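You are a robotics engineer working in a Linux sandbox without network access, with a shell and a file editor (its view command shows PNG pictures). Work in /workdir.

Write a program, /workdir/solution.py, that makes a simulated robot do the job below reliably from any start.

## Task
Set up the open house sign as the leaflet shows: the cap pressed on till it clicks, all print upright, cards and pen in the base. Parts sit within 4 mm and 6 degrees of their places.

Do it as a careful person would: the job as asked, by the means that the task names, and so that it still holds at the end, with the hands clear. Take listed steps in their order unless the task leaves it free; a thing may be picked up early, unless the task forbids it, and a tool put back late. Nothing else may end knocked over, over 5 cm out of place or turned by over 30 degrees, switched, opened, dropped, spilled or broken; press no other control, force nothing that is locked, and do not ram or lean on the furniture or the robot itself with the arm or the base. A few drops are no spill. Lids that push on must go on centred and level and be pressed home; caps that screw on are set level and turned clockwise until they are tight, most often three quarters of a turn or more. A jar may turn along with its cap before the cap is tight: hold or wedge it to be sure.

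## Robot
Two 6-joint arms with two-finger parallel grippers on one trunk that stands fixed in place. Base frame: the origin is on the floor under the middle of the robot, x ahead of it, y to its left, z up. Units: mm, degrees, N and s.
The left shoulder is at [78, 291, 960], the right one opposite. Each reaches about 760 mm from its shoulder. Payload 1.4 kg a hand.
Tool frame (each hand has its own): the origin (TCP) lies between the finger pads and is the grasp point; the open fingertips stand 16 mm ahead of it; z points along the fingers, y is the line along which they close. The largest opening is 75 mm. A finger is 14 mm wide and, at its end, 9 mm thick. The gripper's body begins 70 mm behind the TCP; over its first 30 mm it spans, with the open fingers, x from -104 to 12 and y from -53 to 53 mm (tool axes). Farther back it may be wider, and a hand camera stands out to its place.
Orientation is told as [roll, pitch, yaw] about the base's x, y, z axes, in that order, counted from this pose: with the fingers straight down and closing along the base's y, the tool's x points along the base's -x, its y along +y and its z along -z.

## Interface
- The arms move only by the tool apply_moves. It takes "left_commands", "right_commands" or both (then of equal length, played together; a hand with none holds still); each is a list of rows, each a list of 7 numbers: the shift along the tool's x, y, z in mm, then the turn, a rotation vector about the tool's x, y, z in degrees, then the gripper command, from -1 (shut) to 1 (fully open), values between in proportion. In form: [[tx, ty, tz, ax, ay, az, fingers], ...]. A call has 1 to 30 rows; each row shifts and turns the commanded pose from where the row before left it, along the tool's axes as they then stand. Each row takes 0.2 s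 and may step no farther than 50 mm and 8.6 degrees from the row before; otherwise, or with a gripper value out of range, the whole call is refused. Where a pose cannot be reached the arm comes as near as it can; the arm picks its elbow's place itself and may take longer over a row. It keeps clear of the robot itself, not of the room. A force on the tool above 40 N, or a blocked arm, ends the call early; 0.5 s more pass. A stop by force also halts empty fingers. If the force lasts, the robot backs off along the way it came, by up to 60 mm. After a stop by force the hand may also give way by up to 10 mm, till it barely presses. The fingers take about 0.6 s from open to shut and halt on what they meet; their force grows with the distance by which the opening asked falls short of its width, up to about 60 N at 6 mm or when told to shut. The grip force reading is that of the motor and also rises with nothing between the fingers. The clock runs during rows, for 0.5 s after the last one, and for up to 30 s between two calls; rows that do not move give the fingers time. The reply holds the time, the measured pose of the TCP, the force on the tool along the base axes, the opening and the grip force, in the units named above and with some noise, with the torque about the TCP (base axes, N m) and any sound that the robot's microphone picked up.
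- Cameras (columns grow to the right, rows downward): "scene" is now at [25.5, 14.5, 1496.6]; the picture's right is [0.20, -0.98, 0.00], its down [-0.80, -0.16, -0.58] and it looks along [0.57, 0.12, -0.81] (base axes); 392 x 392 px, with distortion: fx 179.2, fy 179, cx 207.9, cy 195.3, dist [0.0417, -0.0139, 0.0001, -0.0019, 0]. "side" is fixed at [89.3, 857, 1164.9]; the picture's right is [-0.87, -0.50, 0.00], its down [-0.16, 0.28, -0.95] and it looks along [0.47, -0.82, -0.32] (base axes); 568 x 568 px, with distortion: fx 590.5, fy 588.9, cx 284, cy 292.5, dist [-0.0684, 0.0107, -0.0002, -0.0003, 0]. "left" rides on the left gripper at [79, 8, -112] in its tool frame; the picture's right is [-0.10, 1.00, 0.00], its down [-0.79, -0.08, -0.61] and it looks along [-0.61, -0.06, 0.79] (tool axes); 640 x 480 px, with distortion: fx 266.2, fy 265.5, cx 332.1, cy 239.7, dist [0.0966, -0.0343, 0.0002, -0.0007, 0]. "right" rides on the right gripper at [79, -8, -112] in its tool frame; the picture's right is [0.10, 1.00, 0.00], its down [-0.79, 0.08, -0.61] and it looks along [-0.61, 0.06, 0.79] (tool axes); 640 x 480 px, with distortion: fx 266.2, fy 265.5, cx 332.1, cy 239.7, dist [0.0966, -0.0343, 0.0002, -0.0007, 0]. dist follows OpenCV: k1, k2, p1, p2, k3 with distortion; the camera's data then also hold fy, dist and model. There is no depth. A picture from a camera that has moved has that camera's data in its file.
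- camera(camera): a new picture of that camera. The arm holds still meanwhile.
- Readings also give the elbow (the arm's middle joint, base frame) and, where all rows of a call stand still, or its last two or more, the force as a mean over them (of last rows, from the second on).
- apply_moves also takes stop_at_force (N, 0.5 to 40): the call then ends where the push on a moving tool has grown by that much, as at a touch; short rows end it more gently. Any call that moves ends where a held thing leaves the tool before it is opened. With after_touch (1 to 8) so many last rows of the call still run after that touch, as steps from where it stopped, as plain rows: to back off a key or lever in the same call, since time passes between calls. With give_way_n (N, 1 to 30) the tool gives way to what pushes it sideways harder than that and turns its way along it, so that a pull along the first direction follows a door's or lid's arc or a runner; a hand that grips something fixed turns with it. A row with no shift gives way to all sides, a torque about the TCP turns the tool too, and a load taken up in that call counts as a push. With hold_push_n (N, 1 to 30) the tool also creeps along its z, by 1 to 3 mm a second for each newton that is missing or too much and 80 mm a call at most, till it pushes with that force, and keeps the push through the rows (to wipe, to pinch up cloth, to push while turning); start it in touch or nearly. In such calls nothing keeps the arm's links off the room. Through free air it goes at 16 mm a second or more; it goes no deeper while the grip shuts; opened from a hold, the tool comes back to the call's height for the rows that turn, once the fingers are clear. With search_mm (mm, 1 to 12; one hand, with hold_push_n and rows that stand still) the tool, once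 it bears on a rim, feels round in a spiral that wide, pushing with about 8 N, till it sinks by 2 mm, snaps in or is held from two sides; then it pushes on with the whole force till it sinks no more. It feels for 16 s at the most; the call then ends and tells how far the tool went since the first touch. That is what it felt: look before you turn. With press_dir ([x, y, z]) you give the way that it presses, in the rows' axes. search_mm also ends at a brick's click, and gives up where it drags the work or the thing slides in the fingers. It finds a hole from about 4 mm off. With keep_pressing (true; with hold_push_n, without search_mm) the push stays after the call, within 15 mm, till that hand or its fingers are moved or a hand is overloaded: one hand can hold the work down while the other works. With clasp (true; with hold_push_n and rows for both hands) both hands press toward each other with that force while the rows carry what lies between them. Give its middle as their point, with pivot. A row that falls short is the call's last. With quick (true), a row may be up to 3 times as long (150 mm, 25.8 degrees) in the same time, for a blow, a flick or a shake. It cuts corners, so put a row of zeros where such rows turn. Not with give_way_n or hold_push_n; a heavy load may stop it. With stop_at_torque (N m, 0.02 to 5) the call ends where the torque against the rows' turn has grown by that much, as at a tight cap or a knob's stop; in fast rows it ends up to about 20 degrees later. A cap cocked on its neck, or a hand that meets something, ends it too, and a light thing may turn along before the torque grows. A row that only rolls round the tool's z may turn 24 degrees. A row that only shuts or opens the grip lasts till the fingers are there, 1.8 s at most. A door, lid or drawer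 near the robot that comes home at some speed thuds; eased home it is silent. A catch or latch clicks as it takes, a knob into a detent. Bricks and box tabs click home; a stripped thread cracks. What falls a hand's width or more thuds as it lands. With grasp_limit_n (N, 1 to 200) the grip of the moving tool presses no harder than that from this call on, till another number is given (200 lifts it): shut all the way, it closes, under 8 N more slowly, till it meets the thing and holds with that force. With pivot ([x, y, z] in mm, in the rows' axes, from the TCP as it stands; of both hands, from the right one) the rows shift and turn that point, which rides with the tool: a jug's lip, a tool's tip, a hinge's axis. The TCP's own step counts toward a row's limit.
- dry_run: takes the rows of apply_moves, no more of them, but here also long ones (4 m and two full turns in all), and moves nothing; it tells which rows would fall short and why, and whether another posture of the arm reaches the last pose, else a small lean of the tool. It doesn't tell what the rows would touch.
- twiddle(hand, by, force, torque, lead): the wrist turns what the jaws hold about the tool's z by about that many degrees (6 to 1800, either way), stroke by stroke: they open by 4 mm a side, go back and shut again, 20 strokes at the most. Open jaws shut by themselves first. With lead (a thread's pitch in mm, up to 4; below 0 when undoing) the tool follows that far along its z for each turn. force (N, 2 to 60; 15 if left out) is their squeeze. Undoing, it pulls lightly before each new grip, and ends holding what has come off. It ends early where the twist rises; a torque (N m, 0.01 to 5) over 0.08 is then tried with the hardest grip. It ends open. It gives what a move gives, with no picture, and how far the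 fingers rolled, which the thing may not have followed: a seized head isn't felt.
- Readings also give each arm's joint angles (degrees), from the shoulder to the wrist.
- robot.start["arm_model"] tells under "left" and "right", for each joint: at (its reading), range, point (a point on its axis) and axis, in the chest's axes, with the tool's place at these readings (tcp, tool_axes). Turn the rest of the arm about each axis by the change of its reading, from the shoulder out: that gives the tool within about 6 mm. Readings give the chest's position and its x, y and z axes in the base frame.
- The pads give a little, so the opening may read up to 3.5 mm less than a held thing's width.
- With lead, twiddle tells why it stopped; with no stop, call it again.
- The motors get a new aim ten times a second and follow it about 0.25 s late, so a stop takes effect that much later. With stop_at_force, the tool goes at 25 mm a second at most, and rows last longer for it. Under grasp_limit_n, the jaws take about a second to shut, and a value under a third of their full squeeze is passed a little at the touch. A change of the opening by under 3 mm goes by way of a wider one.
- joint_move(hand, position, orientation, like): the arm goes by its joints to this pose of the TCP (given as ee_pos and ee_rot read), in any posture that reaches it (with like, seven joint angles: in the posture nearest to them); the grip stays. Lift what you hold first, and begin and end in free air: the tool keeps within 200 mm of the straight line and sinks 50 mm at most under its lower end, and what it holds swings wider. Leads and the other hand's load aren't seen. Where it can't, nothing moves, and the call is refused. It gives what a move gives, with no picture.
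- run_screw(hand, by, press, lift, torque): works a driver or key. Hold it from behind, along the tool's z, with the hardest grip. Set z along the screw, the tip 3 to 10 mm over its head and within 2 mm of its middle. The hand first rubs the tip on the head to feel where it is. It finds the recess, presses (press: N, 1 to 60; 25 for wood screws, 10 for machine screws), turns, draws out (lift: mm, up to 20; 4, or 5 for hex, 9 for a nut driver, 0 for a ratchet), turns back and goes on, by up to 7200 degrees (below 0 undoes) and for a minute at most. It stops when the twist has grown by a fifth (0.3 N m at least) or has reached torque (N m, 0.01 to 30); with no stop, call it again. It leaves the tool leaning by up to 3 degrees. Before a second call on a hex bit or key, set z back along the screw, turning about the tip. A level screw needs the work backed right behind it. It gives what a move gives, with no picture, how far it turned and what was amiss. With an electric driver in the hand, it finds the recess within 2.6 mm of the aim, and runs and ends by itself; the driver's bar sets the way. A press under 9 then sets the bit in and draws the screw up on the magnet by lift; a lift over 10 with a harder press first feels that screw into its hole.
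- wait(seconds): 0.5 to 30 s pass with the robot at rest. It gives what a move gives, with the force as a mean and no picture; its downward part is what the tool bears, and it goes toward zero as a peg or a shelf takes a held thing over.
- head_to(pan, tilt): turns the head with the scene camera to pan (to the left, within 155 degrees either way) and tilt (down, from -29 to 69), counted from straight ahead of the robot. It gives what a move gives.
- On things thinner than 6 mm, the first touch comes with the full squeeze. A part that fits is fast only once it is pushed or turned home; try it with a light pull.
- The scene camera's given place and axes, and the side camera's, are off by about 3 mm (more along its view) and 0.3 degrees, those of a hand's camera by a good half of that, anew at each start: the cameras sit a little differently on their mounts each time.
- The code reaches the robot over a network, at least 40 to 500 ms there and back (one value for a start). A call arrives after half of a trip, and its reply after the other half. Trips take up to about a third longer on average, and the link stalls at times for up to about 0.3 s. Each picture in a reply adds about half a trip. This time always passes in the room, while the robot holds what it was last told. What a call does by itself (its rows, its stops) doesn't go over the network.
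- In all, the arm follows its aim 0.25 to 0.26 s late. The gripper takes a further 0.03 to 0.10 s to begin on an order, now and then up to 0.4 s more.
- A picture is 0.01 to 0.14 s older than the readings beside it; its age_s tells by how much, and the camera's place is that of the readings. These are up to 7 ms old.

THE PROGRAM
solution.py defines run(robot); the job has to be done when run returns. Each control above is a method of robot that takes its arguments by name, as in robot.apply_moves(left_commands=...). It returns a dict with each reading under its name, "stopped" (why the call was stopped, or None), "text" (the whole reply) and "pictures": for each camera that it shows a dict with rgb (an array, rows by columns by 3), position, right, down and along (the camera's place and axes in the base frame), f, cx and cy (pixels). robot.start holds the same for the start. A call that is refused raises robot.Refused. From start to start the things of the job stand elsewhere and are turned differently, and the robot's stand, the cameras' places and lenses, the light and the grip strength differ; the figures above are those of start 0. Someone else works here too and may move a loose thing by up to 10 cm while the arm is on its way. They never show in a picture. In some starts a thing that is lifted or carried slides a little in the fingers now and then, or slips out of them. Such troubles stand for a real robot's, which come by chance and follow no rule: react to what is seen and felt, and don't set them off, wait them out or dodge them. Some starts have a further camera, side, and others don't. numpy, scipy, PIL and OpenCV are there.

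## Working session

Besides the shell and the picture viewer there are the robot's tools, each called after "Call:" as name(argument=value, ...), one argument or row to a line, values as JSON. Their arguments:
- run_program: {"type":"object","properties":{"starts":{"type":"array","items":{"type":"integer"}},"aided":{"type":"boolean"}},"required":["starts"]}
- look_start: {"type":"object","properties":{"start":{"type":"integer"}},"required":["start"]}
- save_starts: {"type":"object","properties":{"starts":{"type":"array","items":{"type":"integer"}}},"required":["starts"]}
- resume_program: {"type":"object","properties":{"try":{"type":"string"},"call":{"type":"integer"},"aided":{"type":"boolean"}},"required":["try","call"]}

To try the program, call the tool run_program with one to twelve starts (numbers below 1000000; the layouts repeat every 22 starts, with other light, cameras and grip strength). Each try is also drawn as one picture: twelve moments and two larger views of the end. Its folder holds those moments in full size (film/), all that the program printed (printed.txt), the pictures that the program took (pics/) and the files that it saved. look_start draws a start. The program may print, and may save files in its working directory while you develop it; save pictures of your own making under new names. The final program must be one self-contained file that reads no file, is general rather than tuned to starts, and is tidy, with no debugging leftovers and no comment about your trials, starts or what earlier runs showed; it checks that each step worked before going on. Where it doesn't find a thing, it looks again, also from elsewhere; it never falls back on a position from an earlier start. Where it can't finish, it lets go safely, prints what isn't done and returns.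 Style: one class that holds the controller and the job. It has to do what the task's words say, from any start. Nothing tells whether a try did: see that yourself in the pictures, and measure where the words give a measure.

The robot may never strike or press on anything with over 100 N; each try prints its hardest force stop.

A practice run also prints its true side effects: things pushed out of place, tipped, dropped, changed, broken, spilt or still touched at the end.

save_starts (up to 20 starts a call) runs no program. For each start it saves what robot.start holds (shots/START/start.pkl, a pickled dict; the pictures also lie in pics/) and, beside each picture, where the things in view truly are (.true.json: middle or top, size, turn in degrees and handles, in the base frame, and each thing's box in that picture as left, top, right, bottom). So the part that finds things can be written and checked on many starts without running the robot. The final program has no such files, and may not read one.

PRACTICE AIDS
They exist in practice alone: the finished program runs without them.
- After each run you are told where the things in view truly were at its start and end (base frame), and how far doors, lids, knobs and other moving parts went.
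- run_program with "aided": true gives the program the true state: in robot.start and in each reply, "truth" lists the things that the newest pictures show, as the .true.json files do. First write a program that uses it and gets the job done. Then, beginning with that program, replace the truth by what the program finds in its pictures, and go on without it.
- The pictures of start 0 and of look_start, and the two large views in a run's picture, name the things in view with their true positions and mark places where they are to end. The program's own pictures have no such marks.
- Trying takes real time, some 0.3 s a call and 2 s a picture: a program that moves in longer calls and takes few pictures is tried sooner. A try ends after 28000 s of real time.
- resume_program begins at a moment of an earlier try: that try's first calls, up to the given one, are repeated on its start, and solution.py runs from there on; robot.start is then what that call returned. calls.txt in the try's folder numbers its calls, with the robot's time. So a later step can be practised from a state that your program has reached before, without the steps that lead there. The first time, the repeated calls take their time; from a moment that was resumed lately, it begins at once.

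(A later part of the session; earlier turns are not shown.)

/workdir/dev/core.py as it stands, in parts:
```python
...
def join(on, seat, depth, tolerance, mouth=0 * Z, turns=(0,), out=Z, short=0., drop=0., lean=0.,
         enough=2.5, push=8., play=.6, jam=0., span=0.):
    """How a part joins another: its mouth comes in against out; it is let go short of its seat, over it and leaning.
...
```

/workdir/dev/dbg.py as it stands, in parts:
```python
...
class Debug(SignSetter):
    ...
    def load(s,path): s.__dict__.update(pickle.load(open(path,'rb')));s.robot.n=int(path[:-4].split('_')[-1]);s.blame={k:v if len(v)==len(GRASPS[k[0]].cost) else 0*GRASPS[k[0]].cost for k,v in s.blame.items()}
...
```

```bash
cd /workdir && cat > /tmp/rel.py <<'EOF'
import numpy as np
rows = {
389: [(420,218,759,-146),(506,249,873,-56),(433,207,966,-146),(405,192,893,-146),(409,184,987,-146),(408,246,789,-146),(321,187,812,0),(504,248,1002,35)],
390: [(450,150,759,-12),(368,190,873,0),(449,166,966,0),(478,157,893,0),(482,164,987,0),(438,122,789,0),(541,99,812,0),(370,189,1002,0)],
392: [(501,90,759,-26),(431,148,873,0),(504,106,966,0),(531,90,893,0),(536,97,987,0),(483,66,789,0),(578,20,812,0),(433,147,1002,0)],
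393: [(513,136,759,-11),(431,175,873,0),(512,153,966,0),(541,144,893,0),(547,152,987,0),(502,109,789,0),(606,88,812,0),(433,174,1002,0)],
395: [(466,181,759,10),(375,187,873,0),(459,196,966,0),(489,198,893,0),(491,208,987,0),(466,151,789,0),(570,169,812,0),(377,187,1002,0)],
396: [(512,21,759,-12),(430,60,873,0),(511,37,966,0),(540,28,893,0),(545,36,987,0),(501,-7,789,0),(604,-30,812,0),(432,60,1002,0)],
}
print('post arm panel strip cards pen cap')
for s,r in rows.items():
    r=np.array(r,float); a=np.radians(r[0,3]); R=np.array([[np.cos(a),np.sin(a)],[-np.sin(a),np.cos(a)]])
    print(s,' '.join('(%5.0f %4.0f %4.0f)'%(*(R@(p[:2]-r[0,:2])),p[2]-r[0,2]) for p in r[1:]))
EOF
python /tmp/rel.py; ls runs/044_start395; tail -3 runs/044_start395/calls.txt | cut -c1-200; for d in runs/043_* runs/044_*; do echo $d $(grep -c -i click $d/calls.txt) $(grep -c -i thud $d/calls.txt) $(ls $d/pics | grep -c png); done; cat tools/pics.py
```

```text
post arm panel strip cards pen cap
389 (  -89   22  114) (   -5   16  207) (   27   13  134) (   28   22  228) (   -6  -30   30) (   99  -30   53) (  -86   22  243)
390 (  -89   22  114) (   -4   15  207) (   26   13  134) (   28   20  228) (   -6  -30   30) (  100  -31   53) (  -86   22  243)
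392 (  -88   21  114) (   -4   16  207) (   27   13  134) (   28   22  228) (   -6  -29   30) (  100  -29   53) (  -86   21  243)
393 (  -88   23  114) (   -4   16  207) (   26   13  134) (   30   22  228) (   -6  -29   30) (  100  -29   53) (  -86   22  243)
395 (  -89   22  114) (   -4   16  207) (   26   13  134) (   29   22  228) (   -5  -30   30) (  100  -30   53) (  -87   21  243)
396 (  -88   21  114) (   -4   15  207) (   26   13  134) (   29   22  228) (   -5  -30   30) (  101  -31   53) (  -86   22  243)
calls.txt
film
film.png
pics
printed.txt
solution.py
568 1299.5 s apply_moves
569 1306.4 s apply_moves
570 1311.8 s apply_moves
runs/043_start386 0 0 176
runs/043_start387 0 0 175
runs/043_start388 0 0 171
runs/043_start391 0 0 177
runs/043_start394 0 0 208
runs/043_start402 0 0 197
runs/044_start389 0 0 158
runs/044_start390 0 0 172
runs/044_start392 0 0 176
runs/044_start393 0 0 196
runs/044_start395 0 0 217
runs/044_start396 0 0 185
import sys,glob,cv2,numpy as np
# pics.py run cols calls... : the raw pictures
run,cols=sys.argv[1],int(sys.argv[2]);t=[];W=1280//cols
for n in sys.argv[3:]:
    for f in glob.glob('/workdir/runs/%s/pics/%03d_*.png'%(run,int(n))):
        im=cv2.imread(f);im=im if 'scene' in f else im[::-1,::-1]
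        im=cv2.resize(np.ascontiguousarray(im),(W,W*3//4),interpolation=cv2.INTER_AREA);cv2.putText(im,f.split('/')[-1][:-4],(4,18),0,.6,(0,255,255),2);t.append(im)
while len(t)%cols: t.append(t[0]*0)
cv2.imwrite('/workdir/view/a.png',np.vstack([np.hstack(t[i:i+cols]) for i in range(0,len(t),cols)]))
```

View /workdir/runs/044_start395/film.png

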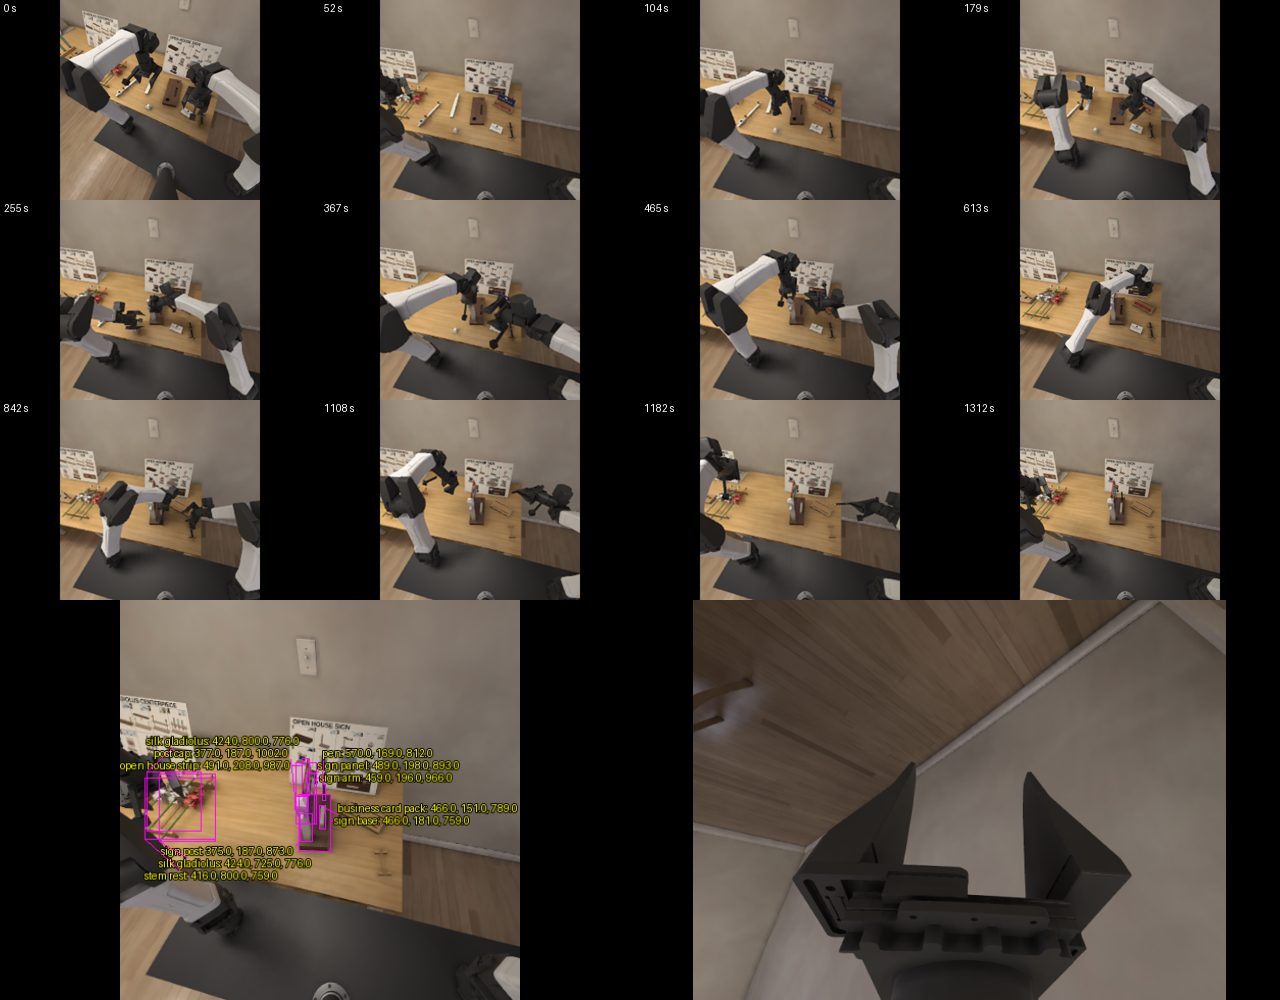

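```bash
cd /workdir && grep -n "clicked" solution.py; sed -n '/def insert/,/def place_base/p' solution.py; ls runs/044_start395/pics | tail -12; cat runs/044_start395/pics/$(ls runs/044_start395/pics | grep json | tail -1) | head -c 700
```

```text
804:        self.sign, self.clicked, self.once_joined, self.lost_at = ['base'], False, set(), {}
938:        self.clicked |= any(sound in str(reply.get('heard')) for sound in ('snap', 'click'))
1928:            if self.clicked or in_line and max(along, self.lack(name, join.let_go) - 1) < join.enough:
1978:        force, along, self.clicked = -1, self.offset(name, join.let_go)[0], False
1992:            if self.clicked or name != 'cap' and along < (join.enough - 1 if stuck else 1):
    def insert(self, name):
        """Brings the held part over its place, aligns it by sight and pushes it home."""
        hand, join = self.held_by[name], JOINS[name]
        helper = OTHER[hand]
        self.relabel(name, inverse(join.turns[self.joining(name, self.things())[hand][:, self.grasp].argmin()]))

        def pose_at(out):
            return self.where(join.on) @ shift(join.out * out) @ join.let_go

        def tool_at(out):
            return pose_at(out) @ inverse(self.pose[name])

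        self.may_have_moved(join.on)
        self.carry_to(name, pose_at(join.depth + 20))
        way = self.joints_for(hand, np.array([tool_at(join.depth + 20), tool_at(0), tool_at(0) @ shift(-40 * Z)]))[0]
        for _ in range(3):
            point = carry(pose_at(join.depth), join.mouth)
            self.watch(helper, name, join.on, point, list(way))
            self.compare(name, helper)
            doubt = self.vagueness(name, self.doubt(name, join.on, point))
            if doubt < 2.5:
                self.slide(hand, tool_at(join.depth + 7), 5)
            if doubt < .65:
                break
        if doubt > 2.5:
            raise Setback('its place is not to be seen')
        entered = False
        for _ in range(5):
            for _ in range(0 if entered else 3):
                self.compare(name, hand, helper)
                target = self.target(name, join.depth + 3)
                if np.linalg.norm(self.miss(hand, *target[:3])[0]) < 1.2:
                    break
                self.settle(hand, *target)
            self.push_home(name)
            self.may_have_moved(join.on, .5)
            self.may_have_slid(name, .5)
            self.compare(name, hand, helper)
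            along, across = self.offset(name, join.let_go)
            in_line = np.linalg.norm(across) < (10 if join.on == 'base' else 4.5)
            if self.clicked or in_line and max(along, self.lack(name, join.let_go) - 1) < join.enough:
                break
            entered = in_line and along < join.depth - 6 and not entered
            if not entered:
                self.slide(hand, tool_at(join.depth + 7), 4, learn=False)
                self.may_have_moved(join.on, .5)
        else:
            self.slide(hand, tool_at(join.depth + 25), 5)
            raise Setback('it does not go in')
        self.release(name, self.where(join.on) @ join.seat, spread(1.5, 1.5))
        self.sign.append(name)
        self.once_joined.add(name)
        self.may_have_rocked()
        if not any([self.sees(camera, name) for camera in (hand, helper)]) or self.askew(name):
            self.check(name)

    def compare(self, name, *cameras):
        """Looks at the held part and at its place. If the sign leans, the arm is pushing it, and draws back."""
        hand, join = self.held_by[name], JOINS[name]
        for camera in cameras:
            self.look(camera, join.on, name)
        if self.where(join.on)[2, 2] < np.cos(np.radians(5.5)):
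            self.distrust(name, hand, self.grasp)
            free = self.target(name, join.depth + 20)[0]
            self.accept('base', Record(pose=self.pose['base'], rest=UPRIGHT), [])
            self.slide(hand, free, 4, learn=False)
            self.slide(hand, free @ shift(-30 * Z), 4)
            raise Setback('the sign leans')

    def check(self, name):
        """Makes sure that a part of the sign sits in its place; if it is twice seen askew, it counts as loose again."""
        for _ in range(2):
            if not self.shows(name):
                raise Setback('it is not in its place')
            if not self.needs_redoing(name):
                return
        self.sign.remove(name)
        self.once_joined.discard(name)
        raise Setback('it sits askew')

    def target(self, name, out):
        """What nudge needs to bring the held part to so far out from where it is let go."""
        join = JOINS[name]
        parent = self.where(join.on)
        return (parent @ shift(join.out * out) @ join.let_go @ inverse(self.pose[name]), carry(self.pose[name], join.mouth),
                (parent, join.tolerance), parent[:3, :3] @ join.out)

    def push_home(self, name):
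        """Goes in step by step; where the part sticks, pushes harder and shakes it."""
        hand, join = self.held_by[name], JOINS[name]
        force, along, self.clicked = -1, self.offset(name, join.let_go)[0], False
        while force <= join.push:
            goal, mouth, (about, sigma), out = self.target(name, max(along - 7, -2))
            if force <= 0:
                urgency = np.r_[1 + 2 * (force + 1) * abs(join.out), 1, 1, 1]
                self.nudge(hand, goal, mouth, (about, sigma / urgency), out)
            else:
                angles = np.arange(20) * np.pi / 4
                circle = np.c_[np.cos(angles), np.sin(angles)] * np.sin(angles / 5)[:, None] * 1.5
                shaken = self.joints_for(hand, shift(circle @ frame(0 * Z, out, X)[:3, :2].T) @ goal, True)[0]
                self.drive(hand, np.vstack([self.line(hand, goal, 2), shaken]), learn=False,
                           extra=self.force_aim(hand, carry(self.tool(hand), mouth), -force * out))
            before, along = along, self.offset(name, join.let_go)[0]
            stuck = before - along < 3
            if self.clicked or name != 'cap' and along < (join.enough - 1 if stuck else 1):
                break
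            force = force + (1 if force < 0 else 2) if stuck else -1

    def place_base(self):
599_right.json
599_right.png
603_right.json
603_right.png
605_left.json
605_left.png
608_right.json
608_right.png
610_left.json
610_left.png
612_right.json
612_right.png
{"position": [604.9, 7.1, 879.9], "right": [0.0631, -0.2349, -0.97], "down": [-0.7553, -0.6465, 0.1074], "along": [-0.6522, 0.7259, -0.2183], "f": 266.2, "cx": 332.1, "cy": 239.7, "fy": 265.5, "dist": [0.0966, -0.0343, 0.0002, -0.0007, 0], "model": "radial", "age_s": 0.104}
```

```bash
cd /workdir && sed -n '/^JOINS/,/^}/p' solution.py | head -30; grep -il -E "snap|click" runs/03[5-9]*/printed.txt runs/040*/printed.txt | wc -l; ls -d runs/03[5-9]* runs/040* | wc -l; grep -h -i -E "snap|click" runs/038*/printed.txt | cut -c1-160 | head -12
cat > /tmp/ends.py <<'EOF'
import glob,json,cv2,numpy as np
ends={'043_start387':(468,259,-13),'043_start388':(530,177,-22),'043_start391':(400,22,-78),'043_start394':(460,196,-174),'043_start402':(481,75,-19),'043_start386':(453,78,-11),
'044_start389':(420,218,-146),'044_start390':(450,150,-12),'044_start392':(501,90,-26),'044_start393':(513,136,-11),'044_start395':(466,181,10),'044_start396':(512,21,-12)}
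tiles=[]
for run,(x,y,a) in ends.items():
    a=np.radians(a);ex=np.array([np.cos(a),np.sin(a),0]);ey=np.array([-np.sin(a),np.cos(a),0]);o=np.array([x,y,759.])
    u,v=np.meshgrid(np.linspace(-130,130,320),np.linspace(280,-30,380))
    P=o+u[...,None]*ex+10*ey+v[...,None]*np.array([0,0,1.])
    best=None
    for f in sorted(glob.glob('/workdir/runs/%s/pics/*.json'%run))[-14:]:
        c=json.load(open(f))
        if 'scene' in f or 'side' in f: continue
        d=P-c['position'];L=np.stack([d@c['right'],d@c['down'],d@c['along']],-1)
        xy=L[...,:2]/np.maximum(L[...,2:],1);r2=(xy**2).sum(-1,keepdims=True).clip(max=2.5);xy=xy*(1+c['dist'][0]*r2+c['dist'][1]*r2**2)
        m=(xy*(c['f'],c['fy'])+(c['cx'],c['cy'])).astype(np.float32)
        ins=((m>0)&(m<(640,400))).all(-1).mean()
        s=np.array(c['position'])-(o+[0,0,130]);face=-s@ey/np.linalg.norm(s)
        score=ins**2*(face if face>0 else -.6*face)
        if best is None or score>best[0]: best=(score,f,m,face)
    im=cv2.remap(cv2.imread(best[1][:-4]+'png'),best[2][...,0],best[2][...,1],cv2.INTER_CUBIC)
    if best[3]<0: im=np.ascontiguousarray(im[:,::-1])
    cv2.putText(im,run[-3:]+(' back' if best[3]<0 else ''),(4,18),0,.6,(0,255,255),2);tiles.append(im)
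cv2.imwrite('/workdir/view/a.png',np.vstack([np.hstack(tiles[i:i+4]) for i in range(0,12,4)]))
EOF
python /tmp/ends.py
```

```text
JOINS = {
    'post': join('base', SOCKET - 33 * Z, 33, spread((1.3, 1.3, 3), 2), turns=range(0, 360, 90), enough=5),
    'arm': join('post', 200 * Z, 55, spread((1.1, 1.1, 3), 2), jam=.1),
    'cap': join('post', 239 * Z, 16, spread((1.1, 1.1, 3), 2), turns=range(0, 360, 90), enough=1, push=20, play=.05),
    'panel': join('arm', np.array([115, -9.7, 9.8]) - RINGS.mean(0), 22.4, spread((1.4, 3, 1.4), (6, 1.3, 2)), RINGS.mean(0),
                  (0, 180), PEGS[0, 1] - PEGS[0, 0], short=6, drop=2.9, enough=5, push=0, play=(3, .3, .5), span=50),
    'strip': join('arm', np.array([115, 0, 24.]), 22, spread((1.1, .9, 3), (3, 1.5, .8)), enough=9, push=4, span=60),
    'cards': join('base', SLOT - 14.5 * Z, 14.5, spread((1, 1, 3), (3, 2, 1.1)), short=8.5, lean=10, push=4, span=40),
    'pen': join('base', PEN_HOLE - 33 * Z, 33, spread((2, 2, 3), (2, 2, 45)), turns=range(0, 360, 20), short=6, enough=6, push=4),
}
0
36
```

View /workdir/view/a.png

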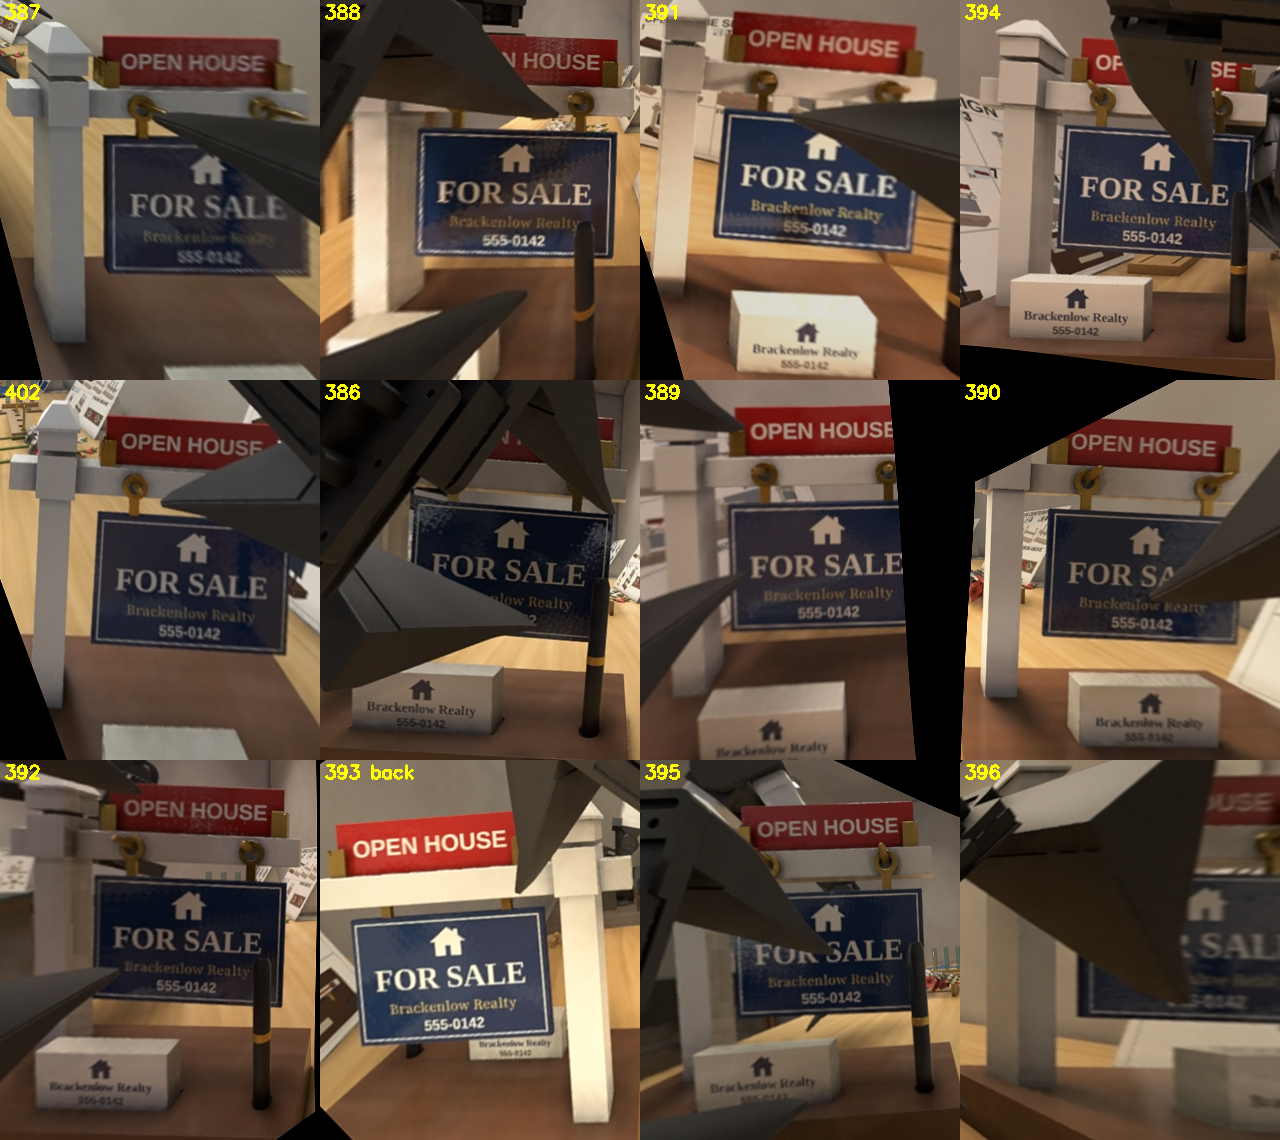

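```bash
cd /workdir && ls runs/038_start352 | head; grep -l -i -E "snap|click" runs/03[6-9]*/*.txt runs/040*/*.txt runs/03[6-9]*/*.log 2>/dev/null | wc -l; grep -h -i -E "snap|click" runs/038*/*.txt runs/038*/*.log 2>/dev/null| cut -c1-160 | head -12; grep -n -i heard dev/dbg.py
cat > /tmp/ends2.py <<'EOF'
import glob,json,cv2,numpy as np
ends={'043_start387':(468,259,-13),'043_start388':(530,177,-22),'043_start402':(481,75,-19),'044_start396':(512,21,-12),'043_start386':(453,78,-11)}
def tile(run,centre,half,back=False,n=22):
    x,y,a=ends[run]
    a=np.radians(a);ex=np.array([np.cos(a),np.sin(a),0]);ey=np.array([-np.sin(a),np.cos(a),0]);o=np.array([x,y,759.])+centre[0]*ex+centre[1]*ey+[0,0,centre[2]]
    u,v=np.meshgrid(np.linspace(-half,half,320),np.linspace(half/2,-half/2,160))
    P=o+u[...,None]*ex+v[...,None]*np.array([0,0,1.]);c_=[]
    for f in sorted(glob.glob('/workdir/runs/%s/pics/*.json'%run))[-n:]:
        c=json.load(open(f))
        if 'scene' in f or 'side' in f: continue
        d=P-c['position'];L=np.stack([d@c['right'],d@c['down'],d@c['along']],-1)
        xy=L[...,:2]/np.maximum(L[...,2:],1);r2=(xy**2).sum(-1,keepdims=True).clip(max=2.5);xy=xy*(1+c['dist'][0]*r2+c['dist'][1]*r2**2)
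        m=(xy*(c['f'],c['fy'])+(c['cx'],c['cy'])).astype(np.float32)
        ins=((m>0)&(m<(640,300))).all(-1).mean()
        s=np.array(c['position'])-o;face=-s@ey/np.linalg.norm(s)
        c_.append((ins**2*(face if face>0 else -.5*face),f,m,face))
    out=[]
    for b in sorted(c_,key=lambda b:-b[0])[:2]:
        im=cv2.remap(cv2.imread(b[1][:-4]+'png'),b[2][...,0],b[2][...,1],cv2.INTER_CUBIC)
        if b[3]<0: im=np.ascontiguousarray(im[:,::-1])
        cv2.putText(im,run[-3:]+' '+b[1].split('/')[-1][:3],(4,18),0,.6,(0,255,255),2);out.append(im)
    return out
cv2.imwrite('/workdir/view/a.png',np.vstack([np.hstack(tile(r,(-5,-38,35),90)+tile(r,(29,22,228),110)) for r in ends]))
EOF
python /tmp/ends2.py
```

```text
calls.txt
film
film.png
pics
printed.txt
solution.py
17
31:            if odd or x.get('stopped'): s.log('REPLY',k,x.get('stopped'),[l[:200] for l in odd[:3]],x.get('heard'))
```

View /workdir/view/a.png

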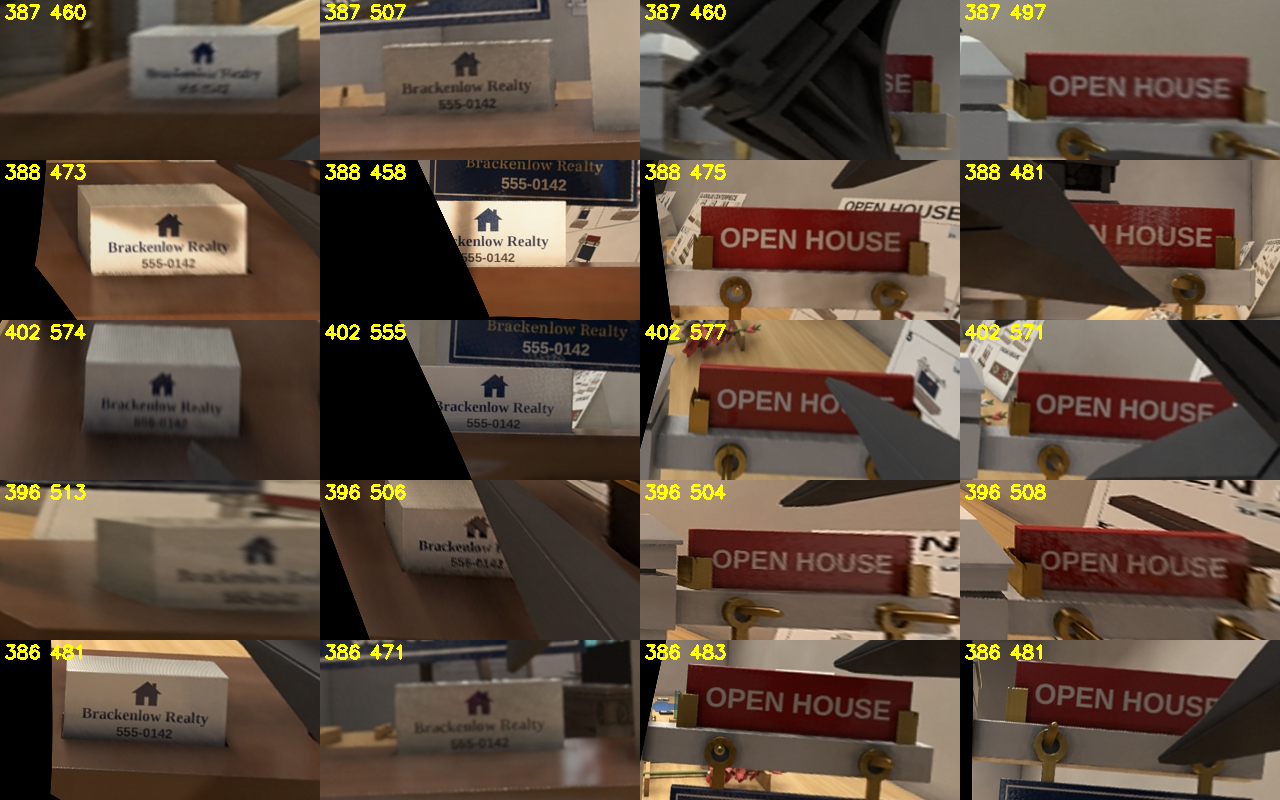

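```bash
cd /workdir && grep -l -i -E "snap|click" runs/03[6-9]*/*.txt runs/040*/*.txt | head -20; grep -h -i -E "snap|click" runs/03[6-9]*/*.txt runs/040*/*.txt | cut -c1-170 | head -20; for d in runs/043_* runs/044_*; do echo $d; cat $d/printed.txt | head -5; done; sed -n 925,945p solution.py
```

```text
runs/036_start320/log.txt
runs/036_start323/log.txt
runs/036_start324/log.txt
runs/036_start326/log.txt
runs/036_start327/log.txt
runs/036_start329/log.txt
runs/037_start332/log.txt
runs/039_start358/log.txt
runs/039_start359/log.txt
runs/039_start360/log.txt
runs/039_start361/log.txt
runs/039_start362/log.txt
runs/039_start363/log.txt
runs/040_start364/log.txt
runs/040_start365/log.txt
runs/040_start367/log.txt
runs/040_start368/log.txt
[190] REPLY apply_moves None ['heard: snap'] snap
[256] REPLY apply_moves None ['heard: snap'] snap
[200] REPLY apply_moves None ['heard: snap'] snap
[220] REPLY apply_moves None ['heard: snap'] snap
[234] REPLY apply_moves None ['heard: snap'] snap
[152] REPLY apply_moves None ['heard: snap'] snap
[239] REPLY apply_moves None ['heard: snap'] snap
[199] REPLY apply_moves None ['heard: snap'] snap
[221] REPLY apply_moves None ['heard: snap'] snap
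[273] REPLY apply_moves None ['heard: snap'] snap
[215] REPLY apply_moves None ['heard: snap'] snap
[179] REPLY apply_moves None ['heard: snap'] snap
[188] REPLY apply_moves None ['heard: snap'] snap
[272] REPLY apply_moves None ['heard: snap'] snap
[296] REPLY apply_moves None ['heard: snap'] snap
[323] REPLY apply_moves None ['heard: snap'] snap
[277] REPLY apply_moves None ['heard: snap'] snap
runs/043_start386
The sign is set up.
runs/043_start387
Setback with the base: the base has been moved.
The sign is set up.
runs/043_start388
The sign is set up.
runs/043_start391
Setback with the base: the base has been moved.
Setback with the strip: the way is out of reach.
The sign is set up.
runs/043_start394
Setback with the cap: it is not where it was.
The sign is set up.
runs/043_start402
Setback with the base: the hand does not get there.
Setback with the cards: the fingers do not get round it.
The sign is set up.
runs/044_start389
Setback with the pen: it is not where it was.
The sign is set up.
runs/044_start390
Setback with the pen: the fingers do not get round it.
The sign is set up.
runs/044_start392
The sign is set up.
runs/044_start393
Setback with the panel: it is not where it was.
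The sign is set up.
runs/044_start395
Setback with the post: it is not where it was.
Setback with the pen: it does not go in.
The sign is set up.
runs/044_start396
The sign is set up.
        """The covariance of the twist, about the point, between two things."""
        own, theirs = [self.sensitivity(self.held_by.get(each), each, self.where(each)) for each in (name, other)]
        rates = adjoint(shift(-point)) @ (own - theirs)
        return rates @ self.covariance @ rates.T

    def vagueness(self, name, covariance):
        """How great this doubt of a part is, beside what its join tolerates."""
        weights = np.kron(np.eye(2), self.where('base')[:3, :3].T) / JOINS.get(name, JOINS['post']).tolerance[:, None]
        return np.sqrt(np.trace(weights @ covariance @ weights.T))

    def read(self, reply):
        """Takes in the readings; the tool's pose refines the rounded joint angles."""
        self.reply, self.just_seen = reply, set()
        self.clicked |= any(sound in str(reply.get('heard')) for sound in ('snap', 'click'))
        for hand in HANDS:
            q = np.delete(reply[hand + '_joint angles'], 2)
            tool = chain(hand, q)[0]
            told = Rotation.from_euler('xyz', reply[hand + '_ee_rot'], degrees=True).as_matrix() @ FINGERS_DOWN
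            miss = np.r_[reply[hand + '_ee_pos'] - tool[:3, 3], Rotation.from_matrix(told @ tool[:3, :3].T).as_rotvec()]
            noise = spread(.06, .03)
            rates = np.radians(jacobian(hand, q, tool[:3, 3])) / noise[:, None]
```

```bash
cd /workdir && cat > /tmp/sv.py <<'EOF'
import glob,json,numpy as np
for run in ['043_start387','043_start391','043_start394','043_start402','044_start389','044_start390','044_start393','044_start395']:
    out=[];prev=None
    fs=sorted(glob.glob('/workdir/runs/%s/pics/*.json'%run))
    flags=[]
    for f in fs:
        c=json.load(open(f));n=f.split('/')[-1][:-5]
        flags.append((n,c['position'][2]>1040 and c['along'][2]<-.6 and 'scene' not in n and 'side' not in n))
    runs=[];cur=[]
    for n,fl in flags:
        if fl: cur.append(n)
        else:
            if len(cur)>=4: runs.append((cur[0],cur[-1],len(cur)))
            cur=[]
    print(run,runs)
EOF
python /tmp/sv.py
```

```text
043_start387 [('012_left', '026_right', 6)]
043_start391 [('012_left', '030_right', 7)]
043_start394 [('012_left', '026_right', 6), ('196_left', '208_left', 6)]
043_start402 [('012_left', '026_right', 6)]
044_start389 [('012_left', '026_right', 6)]
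044_start390 [('012_left', '027_right', 6)]
044_start393 [('012_left', '026_right', 6), ('245_left', '262_right', 8)]
044_start395 [('012_left', '026_right', 6), ('040_left', '059_right', 8)]
```

```bash
cd /workdir && cat > /tmp/st.py <<'EOF'
import glob,json,sys,cv2,numpy as np
# contact sheet of pictures in a range
run,a,b=sys.argv[1],int(sys.argv[2]),int(sys.argv[3]);cols=int(sys.argv[4]);W=1600//cols;t=[]
for f in sorted(glob.glob('/workdir/runs/%s/pics/*.png'%run)):
    n=int(f.split('/')[-1][:3])
    if a<=n<=b:
        im=cv2.imread(f);im=im if 'scene' in f else im[::-1,::-1]
        im=cv2.resize(np.ascontiguousarray(im),(W,W*3//4),interpolation=cv2.INTER_AREA);cv2.putText(im,f.split('/')[-1][:5],(4,16),0,.55,(0,255,255),2);t.append(im)
while len(t)%cols: t.append(t[0]*0)
cv2.imwrite('/workdir/view/%s.png'%sys.argv[5],np.vstack([np.hstack(t[i:i+cols]) for i in range(0,len(t),cols)]))
EOF
python /tmp/st.py 043_start387 10 85 6 a; python /tmp/st.py 043_start391 10 85 6 b;  python /tmp/st.py 043_start402 10 110 6 c
```

```text
(no output)
```

View /workdir/view/a.png

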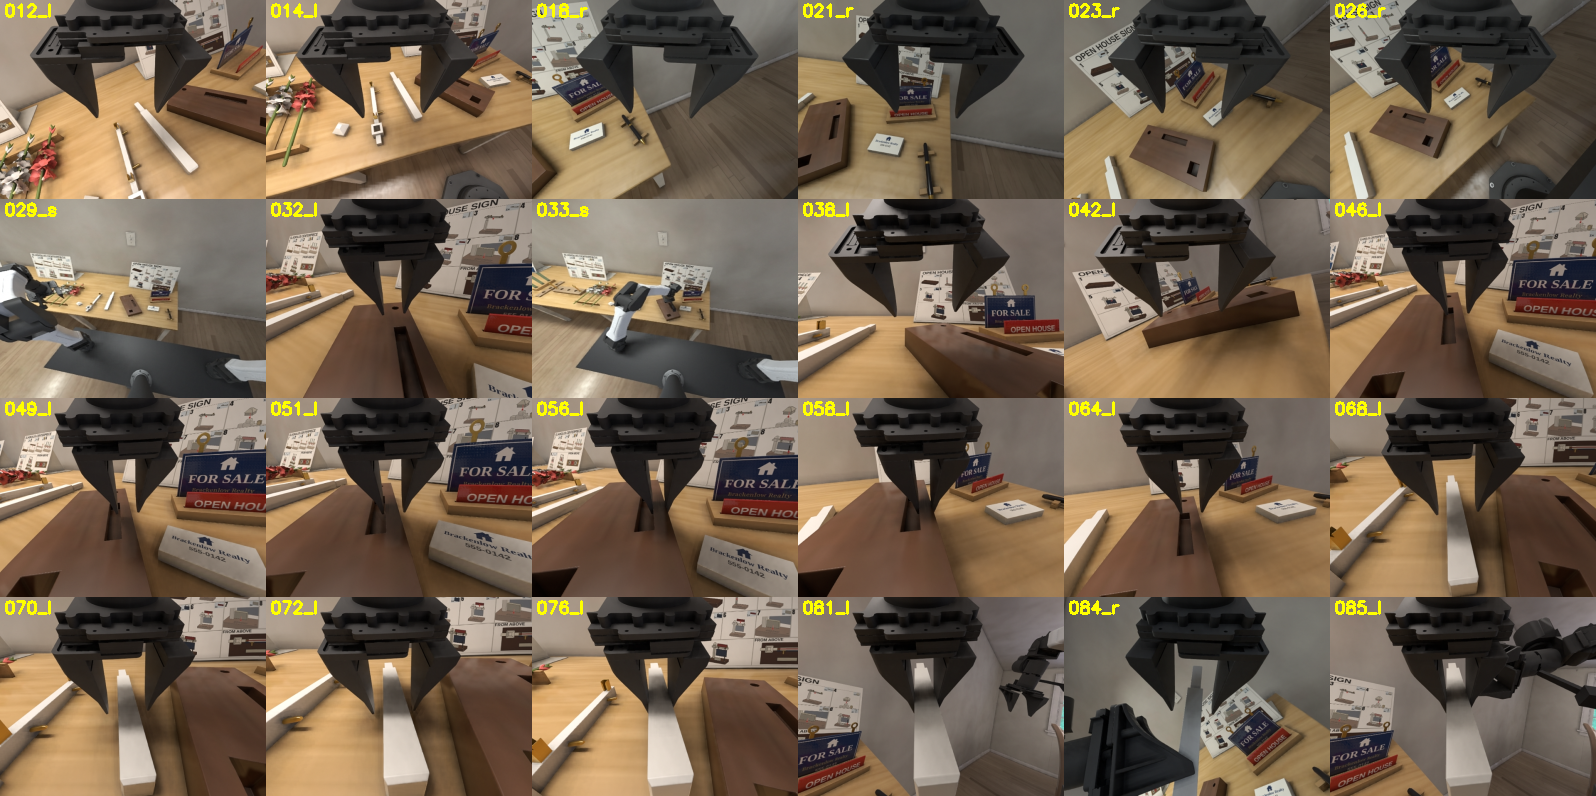

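View /workdir/view/b.png

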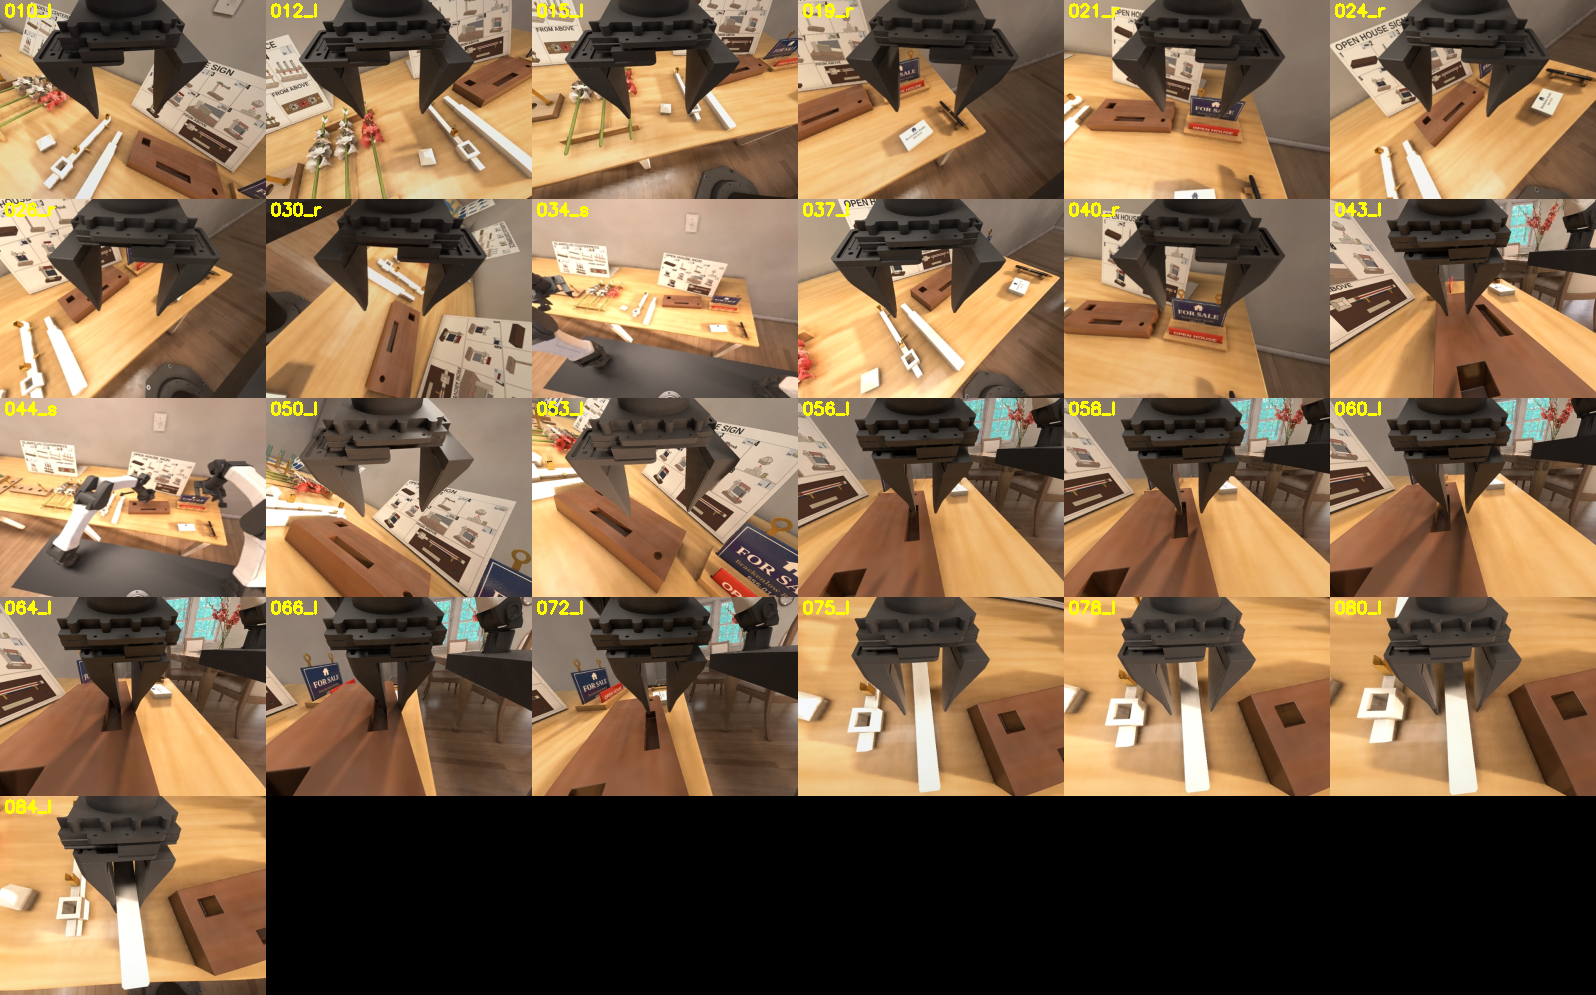

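View /workdir/view/c.png

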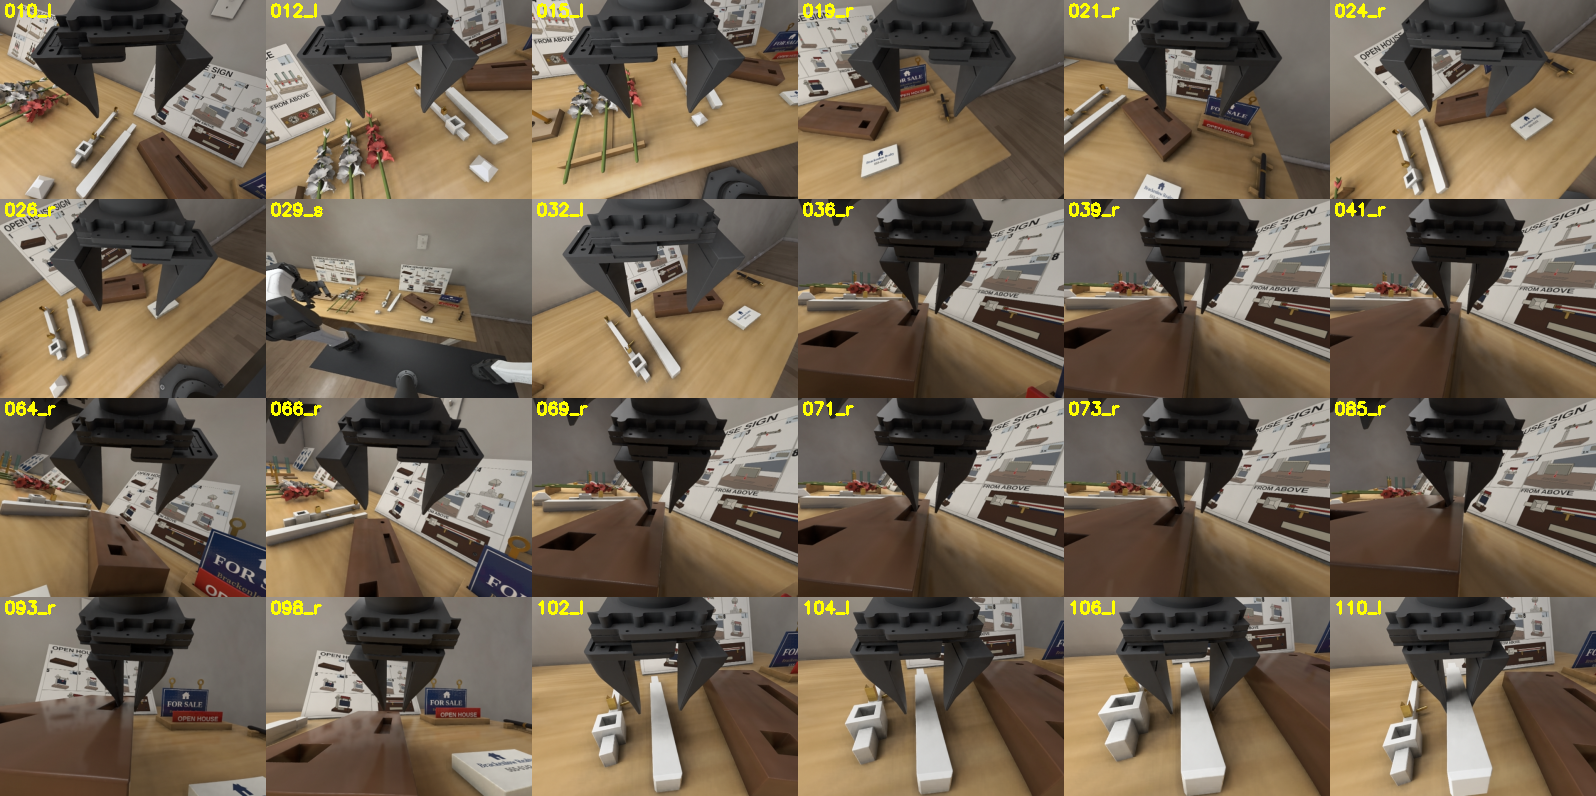

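```bash
cd /workdir && python /tmp/st.py 043_start394 168 215 6 a; python /tmp/st.py 044_start393 215 270 6 b;  python /tmp/st.py 044_start395 26 66 6 c; python /tmp/st.py 044_start389 340 440 7 d
```

```text
(no output)
```

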